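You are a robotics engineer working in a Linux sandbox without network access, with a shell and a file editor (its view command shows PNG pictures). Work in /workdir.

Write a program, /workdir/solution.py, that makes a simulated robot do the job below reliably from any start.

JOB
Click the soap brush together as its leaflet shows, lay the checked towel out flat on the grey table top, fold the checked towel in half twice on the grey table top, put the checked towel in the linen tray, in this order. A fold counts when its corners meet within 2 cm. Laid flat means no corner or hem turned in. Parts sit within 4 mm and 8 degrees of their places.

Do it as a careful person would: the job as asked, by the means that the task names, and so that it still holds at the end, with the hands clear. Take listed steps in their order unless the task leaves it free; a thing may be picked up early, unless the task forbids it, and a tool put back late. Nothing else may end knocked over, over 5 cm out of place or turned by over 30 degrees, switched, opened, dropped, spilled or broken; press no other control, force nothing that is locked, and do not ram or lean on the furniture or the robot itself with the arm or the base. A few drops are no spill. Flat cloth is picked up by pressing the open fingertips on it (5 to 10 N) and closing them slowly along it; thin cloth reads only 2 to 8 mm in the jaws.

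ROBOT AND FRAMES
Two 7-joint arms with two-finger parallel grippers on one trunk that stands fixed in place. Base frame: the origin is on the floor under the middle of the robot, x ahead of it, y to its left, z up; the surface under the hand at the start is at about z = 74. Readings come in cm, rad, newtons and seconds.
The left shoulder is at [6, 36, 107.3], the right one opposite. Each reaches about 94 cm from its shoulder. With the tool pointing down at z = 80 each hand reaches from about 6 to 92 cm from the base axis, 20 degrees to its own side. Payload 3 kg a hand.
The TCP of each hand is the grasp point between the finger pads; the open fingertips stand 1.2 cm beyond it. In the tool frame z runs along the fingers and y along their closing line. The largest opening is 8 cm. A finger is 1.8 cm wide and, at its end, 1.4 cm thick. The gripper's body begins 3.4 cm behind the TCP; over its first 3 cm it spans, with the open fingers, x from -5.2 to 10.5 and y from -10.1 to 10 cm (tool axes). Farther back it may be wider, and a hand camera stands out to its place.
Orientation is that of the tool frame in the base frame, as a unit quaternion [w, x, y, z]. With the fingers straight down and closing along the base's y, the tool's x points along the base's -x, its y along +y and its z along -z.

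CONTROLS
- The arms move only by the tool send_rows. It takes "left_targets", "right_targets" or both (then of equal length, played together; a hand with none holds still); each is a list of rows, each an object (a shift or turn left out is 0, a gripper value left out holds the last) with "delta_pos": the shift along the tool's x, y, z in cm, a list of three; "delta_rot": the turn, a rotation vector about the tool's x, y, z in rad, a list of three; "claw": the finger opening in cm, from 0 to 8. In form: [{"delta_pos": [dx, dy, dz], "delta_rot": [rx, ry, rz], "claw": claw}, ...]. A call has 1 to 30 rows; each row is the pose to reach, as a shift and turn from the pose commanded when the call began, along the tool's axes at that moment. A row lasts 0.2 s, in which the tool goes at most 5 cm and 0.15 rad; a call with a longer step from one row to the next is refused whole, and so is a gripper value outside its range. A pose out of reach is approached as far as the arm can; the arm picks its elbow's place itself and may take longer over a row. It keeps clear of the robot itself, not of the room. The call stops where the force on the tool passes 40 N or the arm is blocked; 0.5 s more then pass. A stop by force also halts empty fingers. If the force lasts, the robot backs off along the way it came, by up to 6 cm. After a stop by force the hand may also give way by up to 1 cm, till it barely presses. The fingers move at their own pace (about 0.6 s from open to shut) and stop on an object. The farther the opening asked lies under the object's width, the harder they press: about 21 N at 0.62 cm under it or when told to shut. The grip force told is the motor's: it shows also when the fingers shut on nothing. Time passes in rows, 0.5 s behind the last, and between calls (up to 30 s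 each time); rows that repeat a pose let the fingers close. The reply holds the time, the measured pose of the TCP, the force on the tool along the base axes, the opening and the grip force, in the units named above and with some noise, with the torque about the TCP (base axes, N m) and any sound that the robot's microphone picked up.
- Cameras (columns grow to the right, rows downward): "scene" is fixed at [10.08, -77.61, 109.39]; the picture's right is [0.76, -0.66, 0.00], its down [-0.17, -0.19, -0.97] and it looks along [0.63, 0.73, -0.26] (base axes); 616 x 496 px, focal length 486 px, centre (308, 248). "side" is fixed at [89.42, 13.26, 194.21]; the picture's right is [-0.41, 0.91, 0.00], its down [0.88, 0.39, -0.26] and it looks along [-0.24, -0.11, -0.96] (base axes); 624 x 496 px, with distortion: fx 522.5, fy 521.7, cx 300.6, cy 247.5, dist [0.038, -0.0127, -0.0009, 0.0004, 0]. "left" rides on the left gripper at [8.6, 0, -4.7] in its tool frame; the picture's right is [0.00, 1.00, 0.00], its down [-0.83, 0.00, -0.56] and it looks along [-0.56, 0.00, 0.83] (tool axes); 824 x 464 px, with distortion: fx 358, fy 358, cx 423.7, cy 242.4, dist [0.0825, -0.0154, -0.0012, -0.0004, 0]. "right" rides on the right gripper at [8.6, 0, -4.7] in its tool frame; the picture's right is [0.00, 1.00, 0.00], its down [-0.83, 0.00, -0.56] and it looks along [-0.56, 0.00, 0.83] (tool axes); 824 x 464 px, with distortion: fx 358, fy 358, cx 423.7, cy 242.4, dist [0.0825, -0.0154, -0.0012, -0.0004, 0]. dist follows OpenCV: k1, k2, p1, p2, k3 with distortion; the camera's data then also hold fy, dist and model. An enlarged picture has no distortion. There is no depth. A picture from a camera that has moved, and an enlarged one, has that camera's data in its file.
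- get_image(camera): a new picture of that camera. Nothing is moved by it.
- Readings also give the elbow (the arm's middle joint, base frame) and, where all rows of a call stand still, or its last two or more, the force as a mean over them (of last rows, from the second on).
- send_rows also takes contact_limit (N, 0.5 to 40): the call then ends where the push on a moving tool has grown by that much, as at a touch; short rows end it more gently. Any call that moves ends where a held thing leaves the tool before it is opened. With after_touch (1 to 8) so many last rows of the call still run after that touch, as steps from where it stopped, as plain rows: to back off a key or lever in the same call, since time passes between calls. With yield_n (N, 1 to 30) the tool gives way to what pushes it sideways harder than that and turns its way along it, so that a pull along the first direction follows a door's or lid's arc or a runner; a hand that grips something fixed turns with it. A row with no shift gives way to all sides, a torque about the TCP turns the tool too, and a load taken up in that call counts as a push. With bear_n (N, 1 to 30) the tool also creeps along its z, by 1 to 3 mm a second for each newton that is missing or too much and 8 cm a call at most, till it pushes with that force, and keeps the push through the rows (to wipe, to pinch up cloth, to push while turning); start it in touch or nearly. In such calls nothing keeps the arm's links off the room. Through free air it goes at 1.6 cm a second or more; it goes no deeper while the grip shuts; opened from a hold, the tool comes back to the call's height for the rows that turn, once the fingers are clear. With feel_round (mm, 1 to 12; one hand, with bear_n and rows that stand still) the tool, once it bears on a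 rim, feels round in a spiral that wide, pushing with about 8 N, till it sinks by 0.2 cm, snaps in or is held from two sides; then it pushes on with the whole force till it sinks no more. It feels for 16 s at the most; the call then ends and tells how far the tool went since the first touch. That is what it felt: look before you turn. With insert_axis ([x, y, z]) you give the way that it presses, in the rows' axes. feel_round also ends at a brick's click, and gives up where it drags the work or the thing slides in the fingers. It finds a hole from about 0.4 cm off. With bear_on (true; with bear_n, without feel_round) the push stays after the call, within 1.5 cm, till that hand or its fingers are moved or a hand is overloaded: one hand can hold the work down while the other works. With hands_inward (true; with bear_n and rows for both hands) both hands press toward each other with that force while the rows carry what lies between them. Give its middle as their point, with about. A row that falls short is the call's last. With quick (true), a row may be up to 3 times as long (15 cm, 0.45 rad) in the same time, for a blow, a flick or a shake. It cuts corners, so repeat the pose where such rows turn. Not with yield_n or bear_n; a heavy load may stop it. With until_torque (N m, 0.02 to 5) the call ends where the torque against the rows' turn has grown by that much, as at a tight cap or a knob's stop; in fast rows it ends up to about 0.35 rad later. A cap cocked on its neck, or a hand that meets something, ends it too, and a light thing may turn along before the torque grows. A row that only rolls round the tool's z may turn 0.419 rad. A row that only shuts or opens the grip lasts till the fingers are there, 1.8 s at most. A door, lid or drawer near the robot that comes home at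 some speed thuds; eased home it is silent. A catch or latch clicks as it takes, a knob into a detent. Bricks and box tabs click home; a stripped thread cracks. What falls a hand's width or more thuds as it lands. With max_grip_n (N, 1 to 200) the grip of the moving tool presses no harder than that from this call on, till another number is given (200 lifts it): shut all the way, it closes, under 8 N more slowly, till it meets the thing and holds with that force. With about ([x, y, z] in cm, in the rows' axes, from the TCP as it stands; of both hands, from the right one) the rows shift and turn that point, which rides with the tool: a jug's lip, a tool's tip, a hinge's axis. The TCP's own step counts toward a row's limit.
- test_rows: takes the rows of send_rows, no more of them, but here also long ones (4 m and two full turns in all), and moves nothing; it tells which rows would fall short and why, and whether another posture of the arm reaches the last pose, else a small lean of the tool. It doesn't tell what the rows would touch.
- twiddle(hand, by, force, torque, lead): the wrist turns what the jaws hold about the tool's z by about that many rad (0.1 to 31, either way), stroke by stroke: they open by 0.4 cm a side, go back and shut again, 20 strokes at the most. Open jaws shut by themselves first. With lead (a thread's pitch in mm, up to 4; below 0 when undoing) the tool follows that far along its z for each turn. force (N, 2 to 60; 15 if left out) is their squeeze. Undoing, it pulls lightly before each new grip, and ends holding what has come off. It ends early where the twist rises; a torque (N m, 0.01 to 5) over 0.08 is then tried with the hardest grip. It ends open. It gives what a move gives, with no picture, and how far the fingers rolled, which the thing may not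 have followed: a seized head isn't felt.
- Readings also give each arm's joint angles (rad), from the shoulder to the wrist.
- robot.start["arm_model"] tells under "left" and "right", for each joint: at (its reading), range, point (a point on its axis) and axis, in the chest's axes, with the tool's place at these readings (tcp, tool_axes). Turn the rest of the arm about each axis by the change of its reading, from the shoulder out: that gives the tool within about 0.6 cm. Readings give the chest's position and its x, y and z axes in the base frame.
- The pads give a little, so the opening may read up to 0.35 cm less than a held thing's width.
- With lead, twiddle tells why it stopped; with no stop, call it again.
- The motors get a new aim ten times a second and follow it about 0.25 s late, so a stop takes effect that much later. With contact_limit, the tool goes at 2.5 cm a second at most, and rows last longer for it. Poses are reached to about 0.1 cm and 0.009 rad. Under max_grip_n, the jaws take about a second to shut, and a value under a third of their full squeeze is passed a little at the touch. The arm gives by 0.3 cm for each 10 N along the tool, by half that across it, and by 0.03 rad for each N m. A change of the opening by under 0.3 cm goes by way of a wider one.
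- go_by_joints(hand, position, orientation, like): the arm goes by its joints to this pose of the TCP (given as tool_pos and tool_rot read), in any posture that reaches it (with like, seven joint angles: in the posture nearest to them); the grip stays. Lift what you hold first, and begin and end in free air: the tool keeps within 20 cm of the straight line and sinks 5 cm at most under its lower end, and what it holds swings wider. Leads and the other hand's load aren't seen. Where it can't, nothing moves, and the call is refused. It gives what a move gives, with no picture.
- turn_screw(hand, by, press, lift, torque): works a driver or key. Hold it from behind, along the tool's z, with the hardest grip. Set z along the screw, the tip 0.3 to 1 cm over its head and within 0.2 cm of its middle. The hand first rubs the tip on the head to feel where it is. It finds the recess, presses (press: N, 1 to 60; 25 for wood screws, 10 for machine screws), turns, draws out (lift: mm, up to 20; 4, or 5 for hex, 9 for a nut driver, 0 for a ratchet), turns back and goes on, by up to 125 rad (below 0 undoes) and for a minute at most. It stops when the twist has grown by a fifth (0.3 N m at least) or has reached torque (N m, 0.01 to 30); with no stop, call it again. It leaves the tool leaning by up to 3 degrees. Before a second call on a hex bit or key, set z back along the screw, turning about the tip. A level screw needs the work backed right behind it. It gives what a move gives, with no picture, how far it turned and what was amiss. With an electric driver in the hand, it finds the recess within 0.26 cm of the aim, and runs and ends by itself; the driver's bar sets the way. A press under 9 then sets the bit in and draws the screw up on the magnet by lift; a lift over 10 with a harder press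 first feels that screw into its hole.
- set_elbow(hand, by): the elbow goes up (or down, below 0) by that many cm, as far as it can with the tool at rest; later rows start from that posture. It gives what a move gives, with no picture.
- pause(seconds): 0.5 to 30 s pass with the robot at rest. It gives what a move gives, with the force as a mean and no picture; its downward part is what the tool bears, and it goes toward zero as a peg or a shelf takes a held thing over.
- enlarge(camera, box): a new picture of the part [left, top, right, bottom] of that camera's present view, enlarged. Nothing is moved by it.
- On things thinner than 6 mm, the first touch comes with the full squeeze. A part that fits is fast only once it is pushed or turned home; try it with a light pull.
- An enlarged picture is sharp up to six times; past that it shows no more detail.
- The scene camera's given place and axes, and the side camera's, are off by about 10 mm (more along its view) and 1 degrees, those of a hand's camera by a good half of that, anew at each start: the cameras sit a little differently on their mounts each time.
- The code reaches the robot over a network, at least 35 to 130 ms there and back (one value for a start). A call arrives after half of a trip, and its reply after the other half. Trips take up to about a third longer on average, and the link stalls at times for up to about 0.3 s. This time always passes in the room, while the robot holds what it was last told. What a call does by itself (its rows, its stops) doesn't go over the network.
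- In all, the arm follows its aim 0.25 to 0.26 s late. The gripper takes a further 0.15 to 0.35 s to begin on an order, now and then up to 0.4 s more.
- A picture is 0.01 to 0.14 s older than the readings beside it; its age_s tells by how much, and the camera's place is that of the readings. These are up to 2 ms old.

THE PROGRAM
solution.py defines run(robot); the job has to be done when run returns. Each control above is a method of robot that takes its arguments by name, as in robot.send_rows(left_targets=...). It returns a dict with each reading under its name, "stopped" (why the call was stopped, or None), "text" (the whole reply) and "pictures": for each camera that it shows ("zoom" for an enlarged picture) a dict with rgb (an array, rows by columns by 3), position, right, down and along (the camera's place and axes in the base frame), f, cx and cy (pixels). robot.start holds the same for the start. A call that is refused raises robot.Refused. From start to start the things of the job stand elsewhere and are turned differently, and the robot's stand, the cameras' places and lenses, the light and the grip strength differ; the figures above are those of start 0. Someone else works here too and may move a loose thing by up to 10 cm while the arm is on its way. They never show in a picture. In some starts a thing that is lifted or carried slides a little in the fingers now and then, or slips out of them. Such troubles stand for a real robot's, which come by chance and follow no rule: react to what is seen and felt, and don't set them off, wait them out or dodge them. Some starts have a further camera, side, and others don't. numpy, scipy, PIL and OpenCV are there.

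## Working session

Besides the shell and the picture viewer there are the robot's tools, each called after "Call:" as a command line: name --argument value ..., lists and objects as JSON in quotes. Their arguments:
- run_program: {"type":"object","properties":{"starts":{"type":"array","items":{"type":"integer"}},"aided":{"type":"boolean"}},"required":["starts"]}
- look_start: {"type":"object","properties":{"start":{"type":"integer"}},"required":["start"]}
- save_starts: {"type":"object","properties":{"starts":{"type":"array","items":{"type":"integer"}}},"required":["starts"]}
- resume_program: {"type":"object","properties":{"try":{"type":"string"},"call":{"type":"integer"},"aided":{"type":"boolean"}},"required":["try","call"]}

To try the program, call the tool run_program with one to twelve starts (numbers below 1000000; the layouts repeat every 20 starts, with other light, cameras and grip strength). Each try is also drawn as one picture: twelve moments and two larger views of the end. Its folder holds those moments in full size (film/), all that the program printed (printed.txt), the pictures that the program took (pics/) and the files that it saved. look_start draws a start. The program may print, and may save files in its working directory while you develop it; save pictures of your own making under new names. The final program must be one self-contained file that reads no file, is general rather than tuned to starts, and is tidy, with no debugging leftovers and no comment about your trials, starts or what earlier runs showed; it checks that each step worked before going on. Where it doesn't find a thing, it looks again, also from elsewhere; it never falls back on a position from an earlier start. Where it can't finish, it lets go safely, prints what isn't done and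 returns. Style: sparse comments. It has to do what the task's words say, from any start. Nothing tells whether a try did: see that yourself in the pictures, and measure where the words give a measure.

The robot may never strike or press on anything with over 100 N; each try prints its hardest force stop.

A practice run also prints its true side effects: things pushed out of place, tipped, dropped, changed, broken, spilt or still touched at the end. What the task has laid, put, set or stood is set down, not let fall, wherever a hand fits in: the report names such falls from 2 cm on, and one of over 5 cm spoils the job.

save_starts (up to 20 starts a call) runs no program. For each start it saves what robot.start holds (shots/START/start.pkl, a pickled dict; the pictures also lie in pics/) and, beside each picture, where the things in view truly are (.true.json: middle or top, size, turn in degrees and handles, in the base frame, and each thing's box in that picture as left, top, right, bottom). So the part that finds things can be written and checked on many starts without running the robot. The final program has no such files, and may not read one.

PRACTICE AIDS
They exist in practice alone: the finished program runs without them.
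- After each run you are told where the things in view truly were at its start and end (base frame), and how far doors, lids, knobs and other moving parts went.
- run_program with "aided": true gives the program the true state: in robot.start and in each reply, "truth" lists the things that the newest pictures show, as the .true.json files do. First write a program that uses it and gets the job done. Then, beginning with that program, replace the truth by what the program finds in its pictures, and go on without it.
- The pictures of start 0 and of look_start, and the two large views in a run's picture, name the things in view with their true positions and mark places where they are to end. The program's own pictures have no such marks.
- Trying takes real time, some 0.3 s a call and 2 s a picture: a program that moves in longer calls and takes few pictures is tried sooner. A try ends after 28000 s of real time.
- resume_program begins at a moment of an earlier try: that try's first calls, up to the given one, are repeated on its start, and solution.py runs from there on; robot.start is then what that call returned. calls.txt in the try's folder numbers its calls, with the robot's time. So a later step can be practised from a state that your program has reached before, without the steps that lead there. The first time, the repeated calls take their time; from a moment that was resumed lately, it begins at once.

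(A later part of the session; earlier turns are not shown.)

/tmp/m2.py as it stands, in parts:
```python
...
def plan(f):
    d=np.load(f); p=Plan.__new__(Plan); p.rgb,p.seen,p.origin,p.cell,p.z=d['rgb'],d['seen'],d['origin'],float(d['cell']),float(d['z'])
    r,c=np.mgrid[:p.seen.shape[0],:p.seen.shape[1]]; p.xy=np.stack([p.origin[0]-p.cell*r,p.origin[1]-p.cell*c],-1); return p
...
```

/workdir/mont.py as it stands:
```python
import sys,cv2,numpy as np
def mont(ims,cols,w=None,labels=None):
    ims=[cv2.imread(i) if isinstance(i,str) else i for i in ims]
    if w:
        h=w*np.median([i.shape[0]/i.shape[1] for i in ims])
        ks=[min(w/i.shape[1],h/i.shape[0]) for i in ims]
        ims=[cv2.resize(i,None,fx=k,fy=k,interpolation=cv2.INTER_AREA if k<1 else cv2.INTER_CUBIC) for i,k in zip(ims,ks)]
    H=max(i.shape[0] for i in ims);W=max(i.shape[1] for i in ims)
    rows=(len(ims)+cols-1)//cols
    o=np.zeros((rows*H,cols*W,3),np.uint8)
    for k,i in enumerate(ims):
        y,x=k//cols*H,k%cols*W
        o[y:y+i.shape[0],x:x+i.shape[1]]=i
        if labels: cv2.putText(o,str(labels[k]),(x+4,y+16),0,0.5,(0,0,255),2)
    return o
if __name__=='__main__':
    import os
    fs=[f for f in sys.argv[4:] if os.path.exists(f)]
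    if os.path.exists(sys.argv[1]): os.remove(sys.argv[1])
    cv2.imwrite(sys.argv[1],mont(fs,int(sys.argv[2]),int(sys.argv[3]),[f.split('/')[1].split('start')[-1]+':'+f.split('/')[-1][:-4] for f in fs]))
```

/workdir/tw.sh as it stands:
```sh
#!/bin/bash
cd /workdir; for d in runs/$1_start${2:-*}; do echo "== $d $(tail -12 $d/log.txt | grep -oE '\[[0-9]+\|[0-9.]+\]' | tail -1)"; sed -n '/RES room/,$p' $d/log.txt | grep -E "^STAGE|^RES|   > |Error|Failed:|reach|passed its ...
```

```bash
cd /workdir && ./tw.sh 084 | cut -c1-260
```

```text
== runs/084_start60 [1563|886.5]
RES room [61 9];
 S -1 @118 open 0.23;hems [];r 0.2;hang r 59.5;c[-3 9] 0.33;l 1.39;span 54.52;weave 37;c[ 9 -6] 0.16;r 0.29;span 38.93;
 S -1 @153 mid[-1 0] L[43.7 41.1] W[33 32.2] r1.6 b0.5 a0.895 open 0.88;smooth;
 S -1 @160 mid[-1 0] L[43.7 43 ] W[32.9 32.8] r0.6 b0.2 a0.920 open 0.91;smooth;
 S -1 @167 mid[-1 0] L[43.6 43.1] W[32.9 33.3] r0.4 b0.2 a0.929 open 0.92;hems [((2.0), 1), ((1.1), -1)];l 0.28 r 0.25;lay -1 True;span 37.98;
 S -1 @179 mid[2 2] L[43.8 40.8] W[32.9 33.4] r2.5 b0.8 a0.895 open 0.88;smooth;
 S -1 @186 mid[2 1] L[44.1 43 ] W[33.1 33 ] r1.5 b0.5 a0.922 open 0.91;smooth;
 S -1 @193 mid[2 0] L[43.9 44.3] W[32.4 33 ] r1.3 b0.3 a0.939 open 0.93;hems [((1.1), -1)];l 0.21 r 0.32;lay -1 False;span 39.66;
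 S -1 @205 mid[-1 -2] L[43.7 44.9] W[31.5 32 ] r2.6 b2.7 a0.901 open 0.88;skim 1 2.7 0;
 S -1 @211 open 0.87;hems [((1.4), -1)];l 0.32 r 0.28;lay -1 True;span 41.19;
 S -1 @223 mid[ 2 -1] L[43.5 42.6] W[26.9 27.2] r2.5 b2.6 a0.726 open 0.7;hems [((2.2), 1)];227 slide<pinch 40N;l 0.43 r 0.33;lay 1 False;span 40.26;
 S -1 @236 open 0.72;hems [((2.6), 1)];240 slide<pinch 40N;l 0.32 r 0.29;lay 1 False;span 40.82;
 S -1 @249 open 0.76;hems [((2.4), 1)];r 0.27;hang r 53.65;c[-6 13] 0.33;l 0.4;span 54.61;weave 36;c[ 9 -8] 0.22;r 0.28;span 41.99;
 S -1 @284 mid[-0 2] L[46.8 45.4] W[33 32.5] r1.0 b0.8 a0.972 open 0.96;smooth;
 S 0 @291 mid[0 1] L[46.5 47.2] W[32.9 33.3] r0.6 b0.9 a0.997 open 0.98;l 0.23 r 0.29;
 S 1 @305 mid[-5 -0] L[47.2 47.1] W[16.8 16.8] r0.8 b0.5 a0.506 open 0.5 PAIRS [ 0.5 -0.1] [ 0.4 -0.1];shut 0.3;shut 0.3;shut 0.3;shut 0.3;shut 0.3;r 0.3;LOST the pinch did not take the cloth as it should;
 S -1 @322 mid[-5 -0] L[42.2 41.6] W[16.8 16.9] r1.4 b0.7 a0.448 open 0.45 PAIRS [0.5 0.6] [ 0.5 -0.9];hems [((1.7), -1)];r 0.43;hang r 48.25;c[-8 11] 0.5;l 0.34;hang l 51.55;c[-11 -9] 0.38;r 0.28;span 54.37;weave 33;c[ 9 -7] 0.26;r 0.28;span 39.66;
 S -1 @370 open 0.86;skim 0 2.12 -2;skim 1 2.72 2;
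 S -1 @379 open 0.85;hems [((0.8), -1)];l 0.28 r 0.26;lay -1 True;span 40.65;
 S -1 @391 open 0.83;hems [((2.1), -1)];l 0.27 r 0.29;lay -1 False;span 37.16;402 unwind;
 S -1 @404 mid[-0 1] L[40.3 43.4] W[32.6 31.4] r1.2 b0.4 a0.872 open 0.85;smooth;
 S -1 @411 mid[-1 1] L[44.1 43.5] W[32.6 32.9] r0.8 b0.8 a0.928 open 0.91;smooth;
 S -1 @418 mid[-1 1] L[43.7 44.4] W[32.3 33 ] r0.7 b0.7 a0.925 open 0.91;hems [((1.3), 1), ((1.7), -1)];l 0.37 r 0.2;lay 1 False;span 39.63;<run_path>.Failed: the towel does not come to lie as it should;
== runs/084_start61 [2030|1063.3]
RES room [65 -4];
 S -1 @134 open 0.22;hems [];r 0.27;hang r 50.35;c[-0 16] 0.22;l 0.0;c[-1 16] 0.51;l 0.23;hang l 47.35;c[ -4 -13] 0.48;r 0.52;hang r 48.25;c[10 12] 0.35;l 0.35;span 49.53;weave 27;c[ 10 -10] 0.16;r 0.26;span 43.24;
 S -1 @201 open 0.85;skim 1 4.63 None;
 S -1 @204 open 0.85;hems [((0.9), 1), ((0.5), -1)];l 0.26 r 0.22;lay -1 True;span 41.73;
 S -1 @216 mid[ 1 -1] L[46.6 43.8] W[28.9 29 ] r1.6 b1.8 a0.853 open 0.83;hems [((2.9), 1), ((0.5), -1)];l 0.25 r 0.33;lay -1 False;span 41.59;
 S -1 @228 mid[-1 1] L[45.1 45.7] W[32.8 31.4] r1.2 b1.5 a0.945 open 0.93;skim 2 1.54 2;
 S -1 @234 mid[ 1 -2] L[45.3 45.6] W[33 31.6] r1.4 b1.0 a0.946 open 0.95;smooth;
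 S -1 @241 mid[ 0 -2] L[46.9 45.5] W[33.4 32.2] r1.0 b1.1 a0.972 open 0.96;smooth;
 S -1 @248 mid[ 1 -2] L[46.4 46.5] W[33.4 32.1] r1.6 b0.8 a0.971 open 0.97;hems [((0.5), 1), ((0.7), -1)];l 0.3 r 0.29;lay 1 False;span 42.29;
 S 0 @260 mid[-0 -1] L[47 46.5] W[33.1 32.9] r1.1 b1.1 a0.990 open 0.97;l 0.24 r 0.26;
 S 1 @271 mid[-4 -0] L[47.4 47.1] W[17 16.8] r0.8 b0.4 a0.513 open 0.5 PAIRS [ 0 -0.6] [-0.2 -0.6];shut 0.31;shut 1.18;r 0.35;LOST the pinch did not take the cloth as it should;
 S -1 @282 mid[-4 -0] L[41.4 41.3] W[16.9 16.6] r0.7 b0.5 a0.447 open 0.44 PAIRS [-0.1 -0.8] [-0.3 -0.4];hems [];r 0.26;hang r 47.05;c[-3 13] 0.08;l 1.12;hang l 58.3;c[-9 -7] 0.32;r 0.34;span 45.44;span 44.23;
 S -1 @322 open 0.57;hems [((1.1), 1), ((2.7), 1)];r 0.27;hang r 54.4;c[-8 14] 0.2;l 0.25;span 53.36;weave 31;c[ 9 -10] 0.2;r 0.24;span 44.46;
 S -1 @360 open 0.63;hems [];r 0.27;hang r 50.5;c[ 7 17] 0.56;l 0.34;hang l 46.3;c[ 5 -12] 0.89;r 0.21;hang r 53.2;c[-2 13] 0.71;l 0.0;c[-2 13] 0.47;l 0.25;span 51.8;weave 51;c[-15 -25] 0.17;r 0.31;c[10 10] 0.27;l 0.32;span 42.05;
 S -1 @435 open 0.81;hems [((1.8), 1)];l 0.32 r 0.23;lay 1 False;span 42.43;
 S -1 @447 open 0.89;skim 0 1.67 -2;skim 2 4.52 None;
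 S -1 @453 open 0.91;hems [((1.8), 1), ((0.0), -1)];l 0.22 r 0.29;lay -1 True;span 43.07;
 S -1 @465 mid[1 0] L[46.9 44.5] W[30.4 28.6] r2.1 b1.2 a0.876 open 0.85;skim 3 1.21 -2;
 S -1 @471 mid[1 0] L[47 44.5] W[30.3 28.6] r2.2 b0.8 a0.878 open 0.86;smooth;
 S -1 @478 mid[2 1] L[47 46.7] W[30 28.5] r0.8 b0.9 a0.883 open 0.86;smooth;
 S -1 @485 mid[4 1] L[46.9 46.4] W[28.8 28.5] r1.6 b0.8 a0.853 open 0.86;hems [((0.3), -1)];l 0.27 r 0.21;lay -1 False;span 42.34;
 S -1 @497 mid[-0 -0] L[45.2 46.9] W[32.4 32.8] r1.0 b1.4 a0.973 open 0.96;skim 1 1.42 0;
 S -1 @503 mid[-0 -0] L[45.4 47.3] W[32.8 32.8] r1.0 b1.4 a0.980 open 0.97;smooth;<run_path>.Failed: the towel does not come to lie as it should;
== runs/084_start62 [1020|500.8]
RES room [66 -2];
 S -1 @111 open 0.24;hems [];r 0.47;hang r 46.9;c[ 3 12] 0.36;l 0.31;hang l 49.9;c[ 3 -16] 0.27;r 0.3;hang r 46.6;c[ 6 15] 0.55;l 0.31;hang l 50.5;c[ 6 -18] 0.3;r 0.27;span 56.55;weave 46;c[ 8 -8] 0.08;r 0.21;c[ 4 11] 0.94;LOST no room for the hand;180 stand_o
 S -1 @187 open 0.58;hems [];r 0.25;hang r 52.15;c[5 8] 0.93;l 0.24;span 53.18;weave 37;c[ 3 -8] 0.21;r 0.27;span 39.63;
 S -1 @222 open 0.87;skim 0 5.02 -2;skim 1 3.05 -2;
 S 0 @231 mid[-0 4] L[47 46.9] W[33.3 33 ] r0.8 b0.6 a1.004 open 0.98;l 0.26 r 0.26;
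 S 1 @245 mid[-5 -0] L[47.4 47.2] W[16.7 16.8] r1.0 b0.4 a0.507 open 0.5 PAIRS [-0.2 0 ] [ 0.1 -0.7];shut 0.42;r 0.42;held 0.37;
 S 2 @258 mid[-2 -3] L[24 24.1] W[17.2 16.8] r0.3 b0.4 a0.264 open 0.26 SPREAD 1.5 [ 0.1 0 0 -0.1];r 0.72;
 S 2 @270 mid[ 8 -38] L[23.2 23.3] W[16.7 16.7] r0.4 b0.6 a0.250 open 0.25 SPREAD 1.5 [ 0.1 0 0.1 -0.2];RES DONE;
== runs/084_start63 [1262|753.8]
RES room [61 11];
 S -1 @120 open 0.2;hems [];r 0.3;hang r 52.6;c[-9 11] 0.19;l 0.28;span 53.62;weave 50;c[-17 -26] 1.06;r 0.38;c[6 6] 0.91;l 0.26;span 35.35;
 S -1 @163 mid[-1 2] L[43.5 40.9] W[33.1 32 ] r1.8 b2.2 a0.885 open 0.86;skim 1 2.17 -2;
 S -1 @169 mid[-0 2] L[43.5 42.3] W[33.6 32.5] r1.0 b1.6 a0.913 open 0.89;smooth;
 S -1 @176 mid[0 1] L[43 44.1] W[33.1 32.7] r1.0 b1.5 a0.922 open 0.91;skim 1 1.52 -1;
 S -1 @182 mid[2 3] L[43.4 44 ] W[33.2 32.7] r0.9 b1.4 a0.931 open 0.91;smooth;
 S -1 @189 mid[2 3] L[44.3 43.9] W[33.4 32.8] r1.1 b1.5 a0.932 open 0.91;hems [((1.1), -1)];l 0.3 r 0.3;lay -1 True;span 38.74;
 S -1 @201 open 0.72;hems [((3.1), 1), ((2.5), 1)];205 slide<pinch 40N;l 0.29 r 0.26;lay 1 False;span 41.95;
 S -1 @214 mid[-1 1] L[44 42.1] W[32.5 33.4] r1.0 b1.1 a0.917 open 0.9;smooth;
 S -1 @221 mid[-1 0] L[43.9 44.1] W[33.2 33.1] r0.7 b1.0 a0.940 open 0.92;smooth;
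 S -1 @228 mid[-1 -0] L[44.2 43.8] W[33.3 32.6] r0.6 b1.0 a0.928 open 0.91;hems [((1.7), 1), ((2.3), -1)];l 0.27 r 0.43;lay 1 False;span 39.02;
 S -1 @240 mid[-2 -1] L[44.1 41.7] W[31.9 32.9] r1.8 b1.1 a0.900 open 0.88;smooth;
 S -1 @247 mid[-1 -1] L[43.8 44 ] W[32.9 32.8] r0.9 b1.1 a0.931 open 0.91;smooth;
 S -1 @254 mid[-1 -1] L[44.1 43.6] W[33 32.4] r0.8 b1.0 a0.922 open 0.91;hems [((2.0), 1)];l 0.36 r 0.41;lay 1 False;span 39.31;
 S -1 @266 mid[-1 -0] L[43.9 41 ] W[32 32.7] r1.6 b1.1 a0.892 open 0.88;smooth;
 S -1 @273 mid[-1 -0] L[43.7 44.1] W[33.1 32.8] r0.8 b1.1 a0.935 open 0.92;smooth;
 S -1 @280 mid[-1 -1] L[44.1 43.7] W[33.2 32.5] r0.7 b1.0 a0.926 open 0.9;hems [((2.1), 1), ((2.2), -1)];l 0.31 r 0.4;lay 1 False;span 38.8;
 S -1 @292 mid[-1 -1] L[44 41.1] W[32.2 32.8] r1.4 b1.1 a0.900 open 0.88;smooth;
 S -1 @299 mid[-1 -1] L[43.8 44.1] W[33.1 32.8] r0.8 b1.2 a0.932 open 0.92;skim 0 1.15 -2;
 S -1 @305 mid[-1 -1] L[43.7 44.1] W[33.1 32.8] r0.8 b0.4 a0.933 open 0.92;smooth;
 S -1 @312 mid[-1 -1] L[44.2 43.8] W[33.1 32.4] r0.7 b0.3 a0.924 open 0.91;hems [((2.1), 1), ((1.1), -1)];r 0.25;hang r 51.7;c[ 5 14] 0.32;l 0.36;hang l 52.75;c[ -2 -15] 0.23;r 0.28;span 57.13;weave 28;c[ 5 -10] 0.77;r 0.25;span 41.2;
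 S -1 @359 mid[-1 -2] L[46.9 43.6] W[31.2 32.8] r2.5 b1.1 a0.940 open 0.93;smooth;
 S 0 @366 mid[-0 -1] L[46.6 46.8] W[32.5 33 ] r0.6 b1.0 a0.982 open 0.96;l 0.23 r 0.27;<run_path>.Failed: the towel does not come to lie as it should;
== runs/084_start65 [673|402.5]
RES room [56 -4];
 S -1 @115 open 0.26;hems [];r 0.23;hang r 58.0;c[-9 7] 0.41;l 0.36;span 54.18;weave 36;c[ 9 -5] 0.1;r 0.31;span 38.88;
 S -1 @150 mid[-1 1] L[45.1 41.8] W[32.8 32.3] r1.3 b0.5 a0.918 open 0.89;smooth;
 S -1 @157 mid[-1 1] L[44.9 44.1] W[32.6 33.1] r0.8 b0.6 a0.946 open 0.92;smooth;
 S -1 @164 mid[-1 1] L[44.8 44.4] W[32.6 33.4] r0.7 b0.5 a0.951 open 0.93;hems [((1.8), 1), ((0.8), -1)];l 0.27 r 0.21;lay -1 True;span 39.88;
 S -1 @176 mid[0 0] L[47 44.9] W[32.3 33 ] r1.2 b0.5 a0.973 open 0.95;smooth;
 S 0 @183 mid[ 0 -0] L[46.9 46.6] W[32.6 33.4] r0.5 b0.4 a1.001 open 0.97;l 0.26 r 0.23;
 S 1 @197 mid[-5 -0] L[47.5 47.3] W[17 16.9] r0.7 b0.5 a0.517 open 0.5 PAIRS [-0.2 -0.8] [-0.2 -0.4];shut 0.35;shut 0.44;r 0.43;held 0.37;
 S 2 @211 mid[-3 -3] L[24 24] W[17 16.9] r0.3 b0.5 a0.262 open 0.26 SPREAD 1.5 [-0.1 -0 0.1 0.1];r 0.71;222 unwind;
 S 2 @224 mid[ 6 -38] L[23 22.8] W[17 16.8] r0.6 b0.3 a0.250 open 0.25 SPREAD 1.5 [ 0.2 0.3 -0.5 0 ];RES DONE;
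== runs/084_start66 [1777|951.8]
RES room [71 6];
 S -1 @126 mid[-1 -8] L[22.4 21.9] W[18.2 17.5] r2.9 b3.8 a0.238 open 0.23;hems [];r 0.01;LOST the pinch did not take the cloth as it should;
 S -1 @137 mid[-1 -8] L[23.9 22.6] W[18.4 18 ] r3.0 b3.8 a0.252 open 0.24;hems [];r 0.24;hang r 51.85;c[ 5 14] 0.13;l 0.32;hang l 52.6;c[ 1 -14] 0.17;r 0.0;c[ 0 -14] 0.38;r 0.25;span 52.41;weave 28;c[11 -8] 0.17;r 0.26;span 42.41;
 S -1 @192 mid[-0 2] L[46.9 46.2] W[33.9 32.3] r3.4 b3.9 a0.899 open 0.86;skim 0 3.92 -2;skim 1 2.35 0;
 S -1 @204 mid[4 6] L[47.1 46.7] W[31.6 32.2] r3.4 b3.5 a0.904 open 0.87;hems [((0.3), -1)];l 0.25 r 0.23;lay -1 True;span 42.79;
 S -1 @216 mid[ 1 -0] L[47 44.9] W[30.5 29.9] r2.0 b0.7 a0.889 open 0.86;smooth;220 slide<smooth out of reach;
 S -1 @223 mid[ 2 -0] L[46.9 46.2] W[30.1 30 ] r1.5 b0.8 a0.909 open 0.89;smooth;227 slide<smooth out of reach;
 S -1 @230 mid[ 3 -0] L[46.9 46 ] W[30.1 30 ] r1.8 b0.9 a0.908 open 0.89;hems [((0.5), -1)];l 0.0 r 0.28;LOST the pinch did not take the cloth as it should;
 S -1 @240 mid[ 3 -0] L[43.8 46.5] W[29.3 28.5] r1.4 b0.3 a0.872 open 0.86;hems [((1.0), 1), ((1.8), -1)];244 slide<pinch out of reach;l 2.25 r 4.85;LOST the pinch did not take the cloth as it should;
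 S -1 @250 mid[3 0] L[44.3 46.1] W[29.7 28.6] r1.5 b1.0 a0.875 open 0.86;hems [((1.2), 1), ((1.8), -1)];254 slide<pinch out of reach;l 3.88 r 4.39;LOST the pinch did not take the cloth as it should;
 S -1 @260 mid[ 3 -0] L[44.8 45.9] W[29.6 29 ] r1.5 b0.6 a0.881 open 0.87;hems [((1.4), -1)];l 0.23 r 0.25;lay -1 False;span 38.74;
 S -1 @272 mid[-2 -0] L[45.5 47.1] W[33 32.5] r1.1 b1.5 a0.998 open 0.98;skim 0 1.47 -2;
 S -1 @278 mid[-2 -0] L[46.1 47 ] W[33.5 32.5] r1.3 b1.8 a1.003 open 0.99;smooth;
 S -1 @285 mid[-3 -0] L[47 47] W[33.5 33.2] r1.5 b1.9 a1.012 open 0.98;skim 0 1.91 -2;
 S -1 @291 mid[-3 -0] L[47.3 46.9] W[33.5 33.1] r1.6 b1.9 a1.012 open 0.98;smooth;
 S -1 @298 mid[-2 -0] L[47 47.4] W[33.2 33.3] r1.4 b1.6 a1.015 open 0.99;hems [((0.4), 1), ((1.0), -1)];r 0.28;hang r 51.55;c[ 5 14] 0.16;l 0.28;hang l 56.35;c[ -6 -11] 0.35;r 0.34;span 52.18;weave 34;c[ 9 -11] 0.15;r 0.17;span 42.31;
 S -1 @345 mid[-1 -1] L[46.7 44.6] W[31.5 33.2] r2.2 b1.5 a0.962 open 0.94;skim 0 1.46 -2;
 S -1 @351 mid[-2 -1] L[46.9 44.8] W[31.8 33.2] r1.9 b1.0 a0.967 open 0.95;smooth;
 S 0 @358 mid[-1 -1] L[46.4 47 ] W[32.5 33.2] r0.9 b0.9 a0.991 open 0.96;l 0.28 r 0.28;
 S 1 @372 mid[-5 -0] L[47.6 47.4] W[16.8 17.1] r1.1 b0.6 a0.511 open 0.49 PAIRS [ 0.6 -1.9] [-0.2 -0.2];shut 1.25;r 1.02;held 0.33;
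 S -1 @385 mid[-4 -3] L[26 25.7] W[17.9 16.7] r2.4 b3.0 a0.281 open 0.27 SPREAD 4.4 [ 2.5 -1.4 -0.7 -0.5];hems [];r 0.28;hang r 22.15;c[-8 1] 0.19;LOST no room for the hand;
 S -1 @402 mid[ 0 -4] L[17 19] W[15.1 13.6] r1.7 b2.1 a0.164 open 0.15 PAIRS [-1.4 1.4] [-7.1 -2.5];hems [];r 0.02;LOST the pinch did not take the cloth as it should;
 S -1 @413 mid[ 0 -4] L[17 19.7] W[15 13.6] r1.4 b1.8 a0.169 open 0.16 PAIRS [-1.4 1.2] [-7.2 -2.4];hems [];r 0.38;hang r 41.05;c[-8 15] 0.87;428 slide<pinch 40N;l 0.3;hang l 53.5;c[ 4 -8] 0.7;r 0.15;span 48.07;weave 68;c[-15 -24] 0.52;r 0.31;c[6 5] 0.72;l 0.2
== runs/084_start69 [2874|1400.4]
RES room [60 6];
 S -1 @115 open 0.23;hems [];r 0.23;hang r 52.3;c[3 9] 0.2;l 0.02;c[4 9] 0.27;l 0.25;span 50.26;weave 43;c[-15 -21] 1.2;r 1.22;c[4 8] 0.13;l 0.28;span 42.02;
 S -1 @166 mid[-0 0] L[42.4 42.9] W[32.4 33 ] r1.3 b1.4 a0.903 open 0.88;skim 0 1.4 -2;
 S -1 @172 mid[-0 0] L[42.7 43 ] W[32.4 33 ] r1.2 b0.7 a0.909 open 0.89;smooth;
 S -1 @179 mid[-0 -0] L[44.2 43.7] W[32.7 32.7] r1.0 b0.8 a0.921 open 0.9;smooth;
 S -1 @186 mid[-0 -0] L[43.8 44.8] W[32.9 32.5] r1.0 b1.2 a0.931 open 0.91;hems [((1.7), 1), ((1.1), -1)];l 0.01 r 0.37;LOST the pinch did not take the cloth as it should;
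 S -1 @196 mid[-0 -0] L[41.6 44.7] W[32.4 31.8] r1.1 b1.4 a0.902 open 0.88;hems [((2.1), 1), ((2.4), 1)];l 0.0 r 0.17;LOST the pinch did not take the cloth as it should;
 S -1 @206 mid[-0 -0] L[42.5 43.3] W[32.6 32.4] r0.9 b1.3 a0.907 open 0.89;hems [((2.1), 1), ((1.7), -1)];l 0.33 r 0.38;lay -1 True;span 36.82;
 S -1 @218 open 0.7;hems [((1.5), -1)];l 0.27 r 0.44;lay -1 False;span 39.02;
 S -1 @230 open 0.79;hems [];r 0.21;hang r 55.45;c[-4 12] 0.5;l 0.0;c[-1 11] 0.58;l 0.23;span 50.92;weave 35;c[11 -8] 0.22;r 0.26;span 40.27;
 S -1 @273 mid[-1 2] L[46.9 44.2] W[32.9 32.2] r1.6 b0.6 a0.966 open 0.95;smooth;
 S 0 @280 mid[0 2] L[46.9 47.3] W[32.7 33.2] r0.8 b1.0 a1.004 open 0.98;l 0.25 r 0.27;
 S 1 @291 mid[-5 -0] L[47.6 47.5] W[17 17.1] r0.7 b0.4 a0.517 open 0.5 PAIRS [0 0.7] [-0.6 0.7];shut 1.3;r 1.04;held 0.48;
 S -1 @304 mid[-4 -3] L[26.1 25.1] W[16.8 16.7] r2.0 b2.0 a0.271 open 0.26 SPREAD 5.0 [ 2.4 -0.3 -1.1 -0.9];hems [];r 0.36;hang r 27.25;c[1 3] 0.15;LOST no room for the hand;
 S -1 @321 open 0.14;hems [];r 0.01;LOST the pinch did not take the cloth as it should;
 S -1 @332 open 0.15;hems [];r 0.39;hang r 37.0;c[-0 13] 0.82;l 0.24;hang l 49.9;c[ 4 -10] 0.42;r 0.31;hang r 49.0;c[-5 10] 0.78;l 0.36;span 49.28;weave 32;c[ 6 -6] 0.2;r 0.27;span 39.9;
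 S -1 @394 open 0.4;hems [((1.2), -1), ((2.3), 1)];r 0.31;hang r 56.35;c[1 1] 0.78;l 0.0;c[ 6 -1] 0.11;l 0.0;c[2 1] 0.62;l 0.32;span 45.34;span 44.67;
 S -1 @438 open 0.48;hems [];r 0.28;hang r 54.55;c[ 4 11] 0.7;l 0.26;span 55.33;weave 42;c[ 5 -10] 0.8;r 0.02;c[ 5 -9] 0.79;r 0.22;span 39.81;
 S -1 @484 open 0.56;hems [((3.3), 1)];r 0.23;hang r 54.7;c[ 2 11] 0.29;l 0.3;span 57.09;weave 53;c[-14 -26] 1.04;511 slide<pinch 40N;r 0.35;c[6 7] 0.51;l 0.41;span 34.65;
< truncated lines 138-139 >
... @570 open 0.49;hems [];r 0.39;hang r 39.55;c[ 9 15] 0.16;l 0.27;hang l 53.95;c[ -4 -10] 0.27;r 0.23;span 56.47;weave 32;c[ 6 -7] 0.87;r 0.02;c[ 7 -7] 0.55;r 0.23;span 41.05;626 unwind;
 S -1 @628 mid[-1 -2] L[46.5 45.3] W[32.1 32.8] r1.6 b2.0 a0.965 open 0.95;skim 0 2.04 -2;skim 2 2.01 0;
 S -1 @637 mid[ 1 -3] L[47 46.7] W[32.6 33.4] r1.3 b1.9 a0.986 open 0.97;smooth;<run_path>.Failed: the towel does not come to lie as it should;
== runs/084_start70 [2009|1003.6]
RES room [51 -4];
 S -1 @112 open 0.21;hems [];r 0.21;hang r 60.85;c[-5 1] 0.48;l 0.32;span 46.55;weave 43;c[-18 -20] 0.14;139 slide<pinch 40N;r 0.27;c[15 12] 0.23;l 0.27;span 41.86;155 unwind;
 S -1 @157 mid[-1 -0] L[46.7 44.7] W[31.9 32.8] r1.3 b0.7 a0.962 open 0.95;smooth;
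 S 0 @164 mid[-1 -0] L[46.4 47.1] W[32.9 33 ] r0.6 b0.4 a0.999 open 0.97;l 0.26 r 0.27;
 S 1 @178 mid[-5 0] L[47.2 46.9] W[17 16.7] r0.9 b0.5 a0.508 open 0.5 PAIRS [ 0 -0.7] [-0.1 -0.1];shut 1.28;r 0.35;LOST the pinch did not take the cloth as it should;
 S -1 @191 mid[-5 0] L[41.3 41 ] W[16.8 16.7] r1.2 b0.5 a0.445 open 0.44 PAIRS [ 0.1 -0.7] [-0.1 -0.1];hems [];r 0.0;LOST the pinch did not take the cloth as it should;
 S -1 @205 mid[-6 -0] L[41.8 41.8] W[16.8 16.6] r1.0 b1.2 a0.451 open 0.44 PAIRS [ 0.1 -0.7] [-0.1 -0.2];hems [];r 0.37;hang r 47.5;c[-4 12] 0.32;l 0.26;hang l 54.7;c[ -7 -11] 0.39;r 0.24;span 52.11;weave 41;c[ 3 -12] 0.14;r 0.17;span 41.57;
 S -1 @253 mid[-1 -1] L[47 45.1] W[32.2 33.3] r1.0 b0.8 a0.977 open 0.95;smooth;
 S 0 @260 mid[-1 -0] L[46.8 47.1] W[32.9 33.4] r0.7 b0.7 a0.999 open 0.98;l 0.25 r 0.25;
 S 1 @274 mid[-6 -0] L[47.8 47.2] W[16.8 16.8] r0.7 b0.8 a0.508 open 0.5 PAIRS [-0.2 0.3] [0.5 0.7];shut 0.65;r 0.57;held 0.57;
 S -1 @287 mid[-5 -3] L[25.1 25.1] W[17.4 16.2] r2.0 b2.6 a0.264 open 0.27 SPREAD 4.9 [-1.1 -0.2 2.7 -1.4];hems [];r 0.29;hang r 26.8;c[0 2] 0.26;LOST no room for the hand;
 S -1 @304 mid[-1 -5] L[15.1 16.1] W[13.1 14.3] r2.9 b4.2 a0.123 open 0.13 SPREAD 4.9 [-1.6 2 1.2 -1.6];hems [];r 0.0;LOST the pinch did not take the cloth as it should;
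 S -1 @315 mid[-1 -4] L[15.4 16.1] W[13.2 14.7] r3.1 b4.3 a0.124 open 0.13 SPREAD 4.5 [-1.6 1.8 1.3 -1.5];hems [];r 0.42;hang r 25.0;c[ -9 -10] 0.65;LOST no room for the hand;
 S -1 @331 mid[-3 -2] L[17.1 17.2] W[13.2 12.3] r2.3 b3.1 a0.124 open 0.12 PAIRS [ 5.5 -0.2] [ 2.9 -3.2];hems [];r 0.96;hang r 21.7;c[-7 -5] 0.83;LOST no room for the hand;
 S -1 @347 mid[-3 -5] L[15 17.3] W[13.4 15.3] r2.0 b2.4 a0.140 open 0.14 PAIRS [-5.2 1.4] [ 0.5 -2.4];hems [];r 0.83;hang r 26.8;c[5 6] 0.12;l 0.28;hang l 46.45;c[ -4 -11] 0.77;r 0.4;hang r 46.15;c[-2 11] 0.56;l 0.3;hang l 51.4;c[-12 -10] 0.26;r 0.3;span 54.57
 S -1 @419 mid[2 0] L[47.1 47 ] W[26.9 28.5] r0.6 b0.3 a0.842 open 0.82;hems [((0.6), 1), ((0.1), -1)];l 0.01 r 0.31;LOST the pinch did not take the cloth as it should;
 S -1 @429 mid[1 0] L[44.2 47.1] W[26.6 28 ] r1.1 b0.5 a0.811 open 0.79;hems [((0.6), 1), ((1.5), -1)];l 0.0 r 0.31;LOST the pinch did not take the cloth as it should;
 S -1 @439 mid[2 0] L[45.9 46.3] W[26.8 28.1] r0.9 b0.8 a0.827 open 0.8;hems [((0.9), 1), ((0.5), -1)];l 0.35 r 0.38;lay -1 True;span 38.62;
 S -1 @451 mid[ 2 -0] L[43.5 42.4] W[30.3 29.4] r3.2 b0.9 a0.802 open 0.79;hems [((0.9), -1)];l 0.32 r 0.26;lay -1 False;span 39.73;
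 S -1 @463 mid[-1 1] L[45.2 46.5] W[31.6 32.4] r3.4 b2.9 a0.900 open 0.88;skim 0 2.93 -2;
 S -1 @472 open 0.88;hems [((1.0), 1)];l 0.18 r 0.29;lay 1 False;span 44.74;
 S -1 @484 mid[-1 0] L[46.9 44.7] W[32.9 32 ] r0.9 b0.6 a0.959 open 0.94;smooth;
 S 0 @491 mid[-0 0] L[46.4 46.9] W[33 32.9] r0.5 b0.5 a0.994 open 0.97;l 0.25 r 0.25;<run_path>.Failed: the towel does not come to lie as it should;
== runs/084_start72 [2661|1189.3]
RES room [51 -1];
 S -1 @120 mid[ 0 -12] L[23.4 22.2] W[15.7 17.9] r3.1 b4.5 a0.225 open 0.22;hems [];r 0.42;hang r 51.85;c[-8 15] 0.88;l 0.3;hang l 51.4;c[ 5 -13] 0.23;r 0.27;span 56.49;weave 42;c[-13 -27] 0.45;159 slide<pinch 40N;r 0.26;c[ 6 10] 0.16;l 0.26;span 41.85;
 S -1 @176 mid[-1 1] L[46.7 44 ] W[32.1 32.4] r1.6 b0.7 a0.946 open 0.93;smooth;
 S 0 @183 mid[-1 1] L[46.6 46.7] W[33.2 33.2] r0.6 b0.6 a1.004 open 0.98;l 0.24 r 0.24;
 S 1 @194 mid[-4 1] L[47.7 47.4] W[16.8 16.6] r0.5 b0.7 a0.509 open 0.5 PAIRS [-0.1 -0.4] [ 0.1 -0.8];shut 0.36;shut 0.33;shut 0.33;shut 0.33;shut 0.54;r 0.54;held 0.43;
 S -1 @211 mid[-3 -3] L[24.9 24.2] W[16.8 16.6] r0.8 b0.8 a0.264 open 0.27 SPREAD 3.1 [-1.1 -0.9 2 0 ];hems [];r 0.39;hang r 30.55;c[-8 1] 0.31;LOST no room for the hand;
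 S -1 @226 open 0.19;hems [];r 0.0;LOST the pinch did not take the cloth as it should;
 S -1 @237 open 0.19;hems [];r 0.6;hang r 24.4;c[3 3] 0.27;l 0.0;c[4 2] 0.39;LOST no room for the hand;
 S -1 @261 mid[-5 -3] L[15.3 16.4] W[12.5 12.5] r1.9 b2.5 a0.116 open 0.12;hems [];LOST the hand did not get down to the towel;
 S -1 @268 mid[-4 -3] L[15.5 16.4] W[12.5 12.4] r2.1 b2.9 a0.117 open 0.12;hems [];r 0.7;hang r 25.0;c[-1 -8] 0.44;LOST no room for the hand;
 S -1 @284 mid[-5 -2] L[15.5 14.4] W[11.9 12.5] r2.4 b3.1 a0.109 open 0.11 SPREAD 6.9 [-0.3 0 0.9 -0.7];hems [];r 0.32;hang r 25.45;c[ 9 -6] 0.99;LOST no room for the hand;
 S -1 @300 open 0.16;hems [];r 1.12;hang r 22.15;c[-9 -8] 0.44;LOST no room for the hand;
 S -1 @319 open 0.14 PAIRS [ 6.1 -1.8] [ 3.8 -1.9];hems [];LOST the hand did not get down to the towel;
 S -1 @326 mid[-1 -6] L[16.6 17.2] W[15.3 13.7] r3.1 b3.8 a0.139 open 0.14;hems [];r 0.72;hang r 24.7;c[-4 -7] 0.59;LOST no room for the hand;343 unwind;
 S -1 @345 mid[ -1 -18] L[22.3 21.9] W[ 9.6 10.9] r2.1 b2.4 a0.149 open 0.14;hems [];r 0.43;hang r 32.95;c[4 2] 0.26;l 0.28;hang l 55.0;c[ -6 -13] 0.54;r 0.28;span 56.93;weave 27;c[ 4 -6] 0.56;r 0.0;c[ 4 -4] 0.64;r 0.2;span 39.64;
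 S -1 @400 mid[-1 -3] L[46.6 44 ] W[31.6 31 ] r2.1 b2.7 a0.936 open 0.92;skim 2 2.69 -2;
 S -1 @409 mid[ 5 -7] L[41.8 43.7] W[32.3 33.1] r1.9 b2.7 a0.886 open 0.87;hems [];r 0.22;hang r 56.5;c[2 8] 0.35;l 0.21;span 51.95;weave 46;c[-13 -23] 0.65;r 0.48;c[11 10] 0.16;l 0.27;span 41.84;
 S -1 @452 open 0.82;hems [((2.8), 1), ((0.6), -1)];l 0.0 r 0.29;LOST the pinch did not take the cloth as it should;
 S -1 @462 open 0.82;hems [((1.7), 1), ((1.6), -1)];l 0.26 r 0.01;LOST the pinch did not take the cloth as it should;
 S -1 @472 open 0.82;hems [((1.6), 1)];l 0.3 r 0.37;lay 1 False;span 38.94;483 unwind;
 S -1 @485 open 0.75;hems [((3.6), 1)];r 0.24;hang r 58.75;c[6 4] 0.57;l 0.41;span 55.67;weave 46;c[-14 -24] 0.19;r 0.37;c[ 8 12] 0.24;l 0.33;span 41.36;527 unwind;
 S -1 @529 mid[ 0 -2] L[46.3 44.1] W[31.3 29.5] r1.4 b0.8 a0.899 open 0.88;smooth;
 S -1 @536 mid[ 2 -1] L[46.8 46.1] W[32.7 30.9] r0.9 b1.1 a0.962 open 0.94;smooth;<run_path>.Failed: the towel does not come to lie as it should;
== runs/084_start73 [2241|1176.3]
RES room [61 -4];
 S -1 @138 open 0.24;hems [];r 0.22;hang r 55.3;c[-9 12] 0.52;l 0.4;span 54.26;weave 37;c[ 9 -6] 0.1;r 0.27;span 39.27;
 S -1 @173 mid[-2 -1] L[43.9 41.7] W[32.3 32.9] r1.3 b0.6 a0.905 open 0.89;smooth;
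 S -1 @180 mid[-1 -0] L[43.6 44.2] W[32.7 33.4] r1.3 b0.2 a0.940 open 0.92;smooth;
 S -1 @187 mid[-1 0] L[44.2 43.9] W[32.5 33.6] r1.3 b0.3 a0.937 open 0.92;hems [((2.3), 1), ((1.8), 1), ((1.0), -1)];l 0.25 r 0.24;lay -1 True;span 38.37;
 S -1 @199 mid[0 1] L[46.5 43.5] W[31.5 33.4] r1.7 b0.8 a0.939 open 0.91;smooth;
 S -1 @206 mid[1 1] L[46.2 45.5] W[32.5 33.5] r1.0 b1.1 a0.969 open 0.95;smooth;
 S 0 @213 mid[2 1] L[46.4 47 ] W[33.2 33.4] r1.0 b1.0 a0.995 open 0.97;l 0.26 r 0.25;
 S 1 @227 mid[-5 -0] L[47.7 47.4] W[16.9 17.1] r0.7 b0.6 a0.517 open 0.5 PAIRS [-0.2 -0.5] [-0.2 -0.8];shut 0.34;shut 0.34;shut 0.34;shut 0.34;shut 0.31;r 0.37;LOST the pinch did not take the cloth as it should;
 S -1 @244 mid[-6 1] L[40.9 41 ] W[16.9 17.1] r0.7 b0.6 a0.447 open 0.44 PAIRS [-0.3 -0.5] [-0.6 0.1];hems [];r 0.24;hang r 49.15;c[ 5 11] 0.3;l 0.29;hang l 46.45;c[ 5 -13] 0.19;r 0.49;hang r 46.0;c[-11 13] 0.05;l 1.16;hang l 49.75;c[-15 -9] 0.55;r 0.27;span 4
 S -1 @315 open 0.25;hems [];r 0.41;hang r 39.4;c[-1 13] 0.47;l 0.28;hang l 51.85;c[ 5 -10] 0.78;r 1.24;span 45.07;span 45.07;
 S -1 @355 open 0.62;hems [((1.3), 1), ((2.0), -1)];r 0.26;hang r 55.3;c[-7 12] 0.21;l 0.42;span 55.5;weave 52;c[ 4 -11] 0.92;r 0.24;c[ 6 12] 0.77;LOST no room for the hand;388 stand_over<find other arm;389 unwind;390 unwind;
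 S -1 @395 open 0.54;hems [];r 0.25;hang r 53.2;c[-9 14] 0.64;l 0.28;span 50.29;weave 32;c[ 7 -11] 0.45;r 0.26;span 40.65;
 S -1 @430 open 0.8;hems [((1.9), 1), ((1.2), -1)];l 0.36 r 0.26;lay -1 True;span 37.92;
 S -1 @442 mid[1 1] L[43.7 42.9] W[33 29.8] r3.1 b2.0 a0.826 open 0.8;hems [((3.0), 1), ((1.9), -1)];l 0.19 r 0.35;lay -1 False;span 39.91;
 S -1 @454 mid[-3 2] L[42.8 44.3] W[32.3 32.6] r3.2 b3.5 a0.869 open 0.85;hems [((1.6), 1), ((1.9), -1)];l 0.29 r 0.3;lay 1 False;span 41.08;
 S -1 @466 mid[-1 -1] L[46.4 45 ] W[32.1 33.1] r1.5 b2.0 a0.966 open 0.94;skim 0 2.01 -2;
 S -1 @472 mid[-1 -1] L[46.8 45.2] W[32.5 33.1] r1.0 b1.3 a0.975 open 0.94;smooth;
 S -1 @479 mid[-1 -1] L[46.7 47.4] W[33.2 33.3] r0.9 b1.3 a1.008 open 0.97;skim 0 1.29 -2;
 S -1 @485 mid[-1 -1] L[46.7 47.4] W[33.2 33.3] r1.0 b1.2 a1.008 open 0.97;smooth;
 S -1 @492 mid[-1 -1] L[47.1 47.1] W[33.2 33.4] r1.3 b1.5 a1.008 open 0.99;hems [((1.0), 1), ((0.9), -1)];l 0.01 r 0.28;LOST the pinch did not take the cloth as it should;
 S -1 @502 mid[-1 -0] L[43.9 47.2] W[32.3 32 ] r1.2 b1.0 a0.965 open 0.94;hems [((0.9), 1), ((2.7), -1)];l 0.01 r 0.29;LOST the pinch did not take the cloth as it should;
 S -1 @512 mid[-1 -1] L[45.8 45.9] W[32.6 32.7] r1.0 b1.3 a0.979 open 0.95;hems [((2.4), 1), ((1.7), -1)];r 0.22;hang r 55.15;c[ 4 10] 0.47;l 0.37;span 48.94;weave 46;c[-14 -24] 0.47;539 slide<pinch 40N;r 0.32;c[ 8 10] 0.83;l 0.27;span 41.3;<run_path>.Failed: 
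== runs/084_start74 [1746|920.3]
RES room [56 -3];
 S -1 @110 open 0.21;hems [];r 0.25;hang r 56.95;c[-6 13] 0.38;l 0.27;span 56.63;weave 32;c[10 -9] 0.06;r 0.29;span 42.85;
 S -1 @145 mid[-1 0] L[46.9 44.1] W[32.5 32.3] r1.6 b0.5 a0.958 open 0.94;smooth;
 S 0 @152 mid[-1 0] L[46.8 45.9] W[32.4 33.3] r0.8 b0.3 a0.991 open 0.97;l 0.26 r 0.26;
 S 1 @166 mid[-6 -0] L[47.4 47.3] W[16.7 16.7] r0.7 b0.3 a0.509 open 0.51 PAIRS [ 0.4 -0.4] [ 0.3 -0.4];shut 0.32;shut 0.38;shut 0.6;r 0.57;held 0.38;
 S -1 @181 mid[-3 -3] L[24.8 24.3] W[17.9 16.5] r1.5 b2.2 a0.268 open 0.27 SPREAD 6.0 [ 0.7 1.4 -1.1 -1 ];hems [];r 0.27;hang r 49.45;c[-9 9] 0.24;l 0.04;c[-10 8] 0.39;l 0.24;hang l 54.85;c[ 1 -2] 0.55;r 0.55;span 51.39;weave 46;c[-17 -24] 1.23;228 slide<pinch
 S -1 @245 mid[ 1 -0] L[44.1 42.9] W[32.5 32.7] r1.5 b0.9 a0.915 open 0.9;smooth;
 S -1 @252 mid[ 1 -1] L[44 44.6] W[33.3 32.5] r1.3 b1.2 a0.937 open 0.92;skim 2 1.19 -2;
 S -1 @258 mid[ 2 -3] L[47.1 47.5] W[33.2 33.3] r1.9 b2.5 a1.008 open 0.98;skim 2 2.46 None;
 S -1 @261 mid[ 2 -3] L[47.1 47.4] W[33.3 33.2] r1.8 b2.4 a1.008 open 0.98;smooth;
 S -1 @268 mid[ 2 -3] L[47.4 47.3] W[33 33.2] r1.8 b2.4 a1.006 open 0.98;hems [((0.6), 1), ((0.4), -1)];l 0.21 r 0.26;lay -1 True;span 40.4;279 unwind;
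 S -1 @281 mid[1 1] L[46.6 43.6] W[32.8 31 ] r2.0 b2.1 a0.920 open 0.9;skim 3 2.14 -2;
 S -1 @287 mid[1 1] L[47 43.5] W[32.9 31.4] r2.0 b0.9 a0.925 open 0.91;smooth;
 S -1 @294 mid[2 1] L[46.8 45.7] W[33.3 31.7] r1.6 b0.7 a0.973 open 0.95;smooth;
 S 0 @301 mid[3 1] L[46.9 45.9] W[33.3 32.3] r1.2 b0.6 a0.983 open 0.95;l 0.24 r 0.26;
 S 1 @315 mid[-5 0] L[47.7 47.2] W[16.8 16.9] r0.8 b0.5 a0.512 open 0.51 PAIRS [0.6 1.2] [-0.2 0.4];shut 0.62;r 0.63;held 0.49;
 S -1 @328 mid[-5 -3] L[25 24.2] W[16.8 16.9] r2.2 b2.8 a0.262 open 0.26 SPREAD 4.7 [ 2.6 -0.9 -0.9 -0.7];hems [];r 0.4;hang r 27.55;c[-3 -0] 0.62;LOST no room for the hand;
 S -1 @345 mid[ 1 -7] L[16.2 18 ] W[14.6 15.5] r2.8 b4.1 a0.154 open 0.15 PAIRS [-3.7 -0.3] [1.9 0.8];hems [];r 0.21;hang r 43.6;c[-2 10] 0.13;l 0.02;c[-3 11] 0.34;l 0.25;hang l 55.6;c[-5 -8] 0.39;r 0.25;span 54.88;weave 32;c[ 9 -6] 0.28;r 0.25;span 40.75;
 S -1 @400 mid[-1 0] L[46.8 45.1] W[33.1 32.2] r1.3 b1.5 a0.973 open 0.95;skim 1 1.48 -2;
 S -1 @406 mid[2 3] L[46.9 47 ] W[33.3 33 ] r1.3 b1.6 a0.998 open 0.98;smooth;
 S -1 @413 mid[2 4] L[47 46.7] W[33.2 33.3] r1.2 b1.4 a0.999 open 0.98;skim 1 1.42 1;
 S -1 @419 mid[2 4] L[46.9 46.9] W[33.3 33.2] r1.4 b1.7 a1.000 open 0.98;smooth;
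 S -1 @426 mid[2 4] L[46.7 47.1] W[33.2 33.4] r1.3 b1.9 a1.003 open 0.98;hems [((1.8), 1), ((0.8), -1)];l 0.24 r 0.24;lay -1 True;span 41.18;<run_path>.Failed: the towel does not come to lie as it should;
== runs/084_start79 [1732|932.9]
RES room [71 -1];
 S -1 @111 open 0.24;hems [];r 0.21;hang r 60.85;c[-9 4] 0.49;l 0.41;span 53.82;weave 36;c[ 9 -5] 0.16;r 0.29;span 37.98;
 S -1 @146 mid[-1 1] L[43.8 41.6] W[32.4 32.4] r1.6 b0.6 a0.896 open 0.88;smooth;
 S -1 @153 mid[-1 1] L[43.7 43.9] W[32.5 33.2] r1.3 b0.3 a0.932 open 0.91;smooth;
 S -1 @160 mid[-0 1] L[44.2 43.6] W[32.3 33.3] r1.3 b0.4 a0.929 open 0.91;hems [((2.0), 1), ((1.0), -1)];l 0.31 r 0.21;lay -1 True;span 38.14;
 S -1 @172 open 0.84;hems [((2.2), 1)];l 0.3 r 0.24;lay 1 False;span 39.65;
 S -1 @184 mid[-2 -1] L[44.7 44.2] W[33.1 32.9] r1.0 b0.6 a0.946 open 0.93;smooth;
 S -1 @191 mid[-1 -1] L[44.7 46.7] W[32.6 33.4] r0.8 b0.6 a0.980 open 0.95;smooth;
 S 0 @198 mid[-2 -1] L[47.3 46.2] W[32.7 33.4] r0.6 b0.6 a0.999 open 0.97;l 0.26 r 0.26;
 S 1 @212 mid[-5 -0] L[47.5 47.2] W[16.8 16.8] r0.8 b0.5 a0.511 open 0.51 PAIRS [-0.2 -0.3] [-0.3 -0.1];shut 1.26;r 1.19;held 1.03;
 S -1 @225 open 0.26;hems [];r 0.3;hang r 35.95;c[ 3 12] 0.22;l 0.36;hang l 54.85;c[ -3 -11] 0.92;r 0.97;span 49.97;weave 43;c[ 6 -9] 0.46;r 0.33;c[9 8] 0.14;LOST no room for the hand;270 stand_over<find other arm;271 unwind;272 unwind;
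 S -1 @277 open 0.54;hems [];r 0.35;hang r 53.65;c[-6 9] 0.4;l 0.28;span 55.71;weave 35;c[ 7 -8] 0.46;r 0.22;span 41.38;
 S -1 @312 open 0.91;skim 2 3.53 1;
 S -1 @318 mid[-1 -1] L[46.6 44.6] W[32 33.3] r1.5 b0.9 a0.960 open 0.93;smooth;
 S 0 @325 mid[ 0 -1] L[46.4 46.9] W[32.8 33.3] r0.8 b0.6 a0.989 open 0.96;l 0.26 r 0.24;
 S 1 @339 mid[-5 -0] L[47.6 47.2] W[17 16.9] r1.0 b0.6 a0.514 open 0.5 PAIRS [-0.1 -1.5] [-0.1 -0.6];shut 0.79;r 0.4;held 0.39;
 S -1 @352 mid[-3 -3] L[24 24.6] W[19.6 16.7] r2.0 b2.5 a0.279 open 0.27 PAIRS [ 2.9 -0.8] [0.9 6 ];hems [];r 0.34;hang r 25.9;c[-2 1] 0.38;LOST no room for the hand;
 S -1 @368 mid[-1 -5] L[16.4 17.9] W[16.2 15 ] r2.7 b3.7 a0.156 open 0.15 PAIRS [-4.8 1.7] [-1 5.2];hems [];r 0.49;hang r 34.75;c[ 2 10] 0.22;l 0.31;hang l 51.55;c[ -8 -16] 0.44;r 0.3;span 52.41;weave 48;c[-14 -29] 0.38;r 0.0;c[-14 -28] 0.17;r 0.23;c[7 7] 0.84
 S -1 @431 mid[0 0] L[44.2 44.1] W[32.6 33.4] r1.4 b2.0 a0.930 open 0.91;skim 1 2.01 -2;
 S -1 @440 mid[5 6] L[44.1 45.1] W[32.3 33.1] r1.5 b1.9 a0.933 open 0.92;smooth;
 S -1 @450 mid[4 7] L[44.2 44.8] W[31.7 33.1] r1.5 b1.9 a0.924 open 0.9;skim 1 1.88 None;
 S -1 @456 mid[4 7] L[44.2 44.8] W[31.6 33.1] r1.5 b1.8 a0.923 open 0.9;smooth;
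 S -1 @466 mid[4 7] L[44.3 44.4] W[31.8 33 ] r1.5 b1.9 a0.920 open 0.9;hems [((1.5), -1)];l 0.34 r 0.24;lay -1 True;span 40.3;<run_path>.Failed: the towel does not come to lie as it should;
```

```bash
cd /workdir && cat > crop.py <<'E'
import sys,glob,cv2,numpy as np
from mont import mont
run,cols,w,box=sys.argv[1],int(sys.argv[2]),int(sys.argv[3]),[int(v) for v in sys.argv[4].split(',')]
ims=[]
for a in sys.argv[5:]:
    s,ks=a.split(':')
    for k in ks.split(','):
        im=cv2.imread(glob.glob(f'runs/{run}_start{s}/d/{int(k):03d}_*plan.jpg')[0])[box[1]:box[3],box[0]:box[2]].copy()
        cv2.putText(im,f'{s}@{k}',(4,16),0,0.55,(0,255,255),2); ims.append(im)
cv2.imwrite('v/a.jpg',mont(ims,cols,w))
E
python3 crop.py 084 5 340 190,100,510,430 62:258 65:211 66:385 69:304 70:287 72:211 74:181,328 79:225,352
```

```text
(no output)
```

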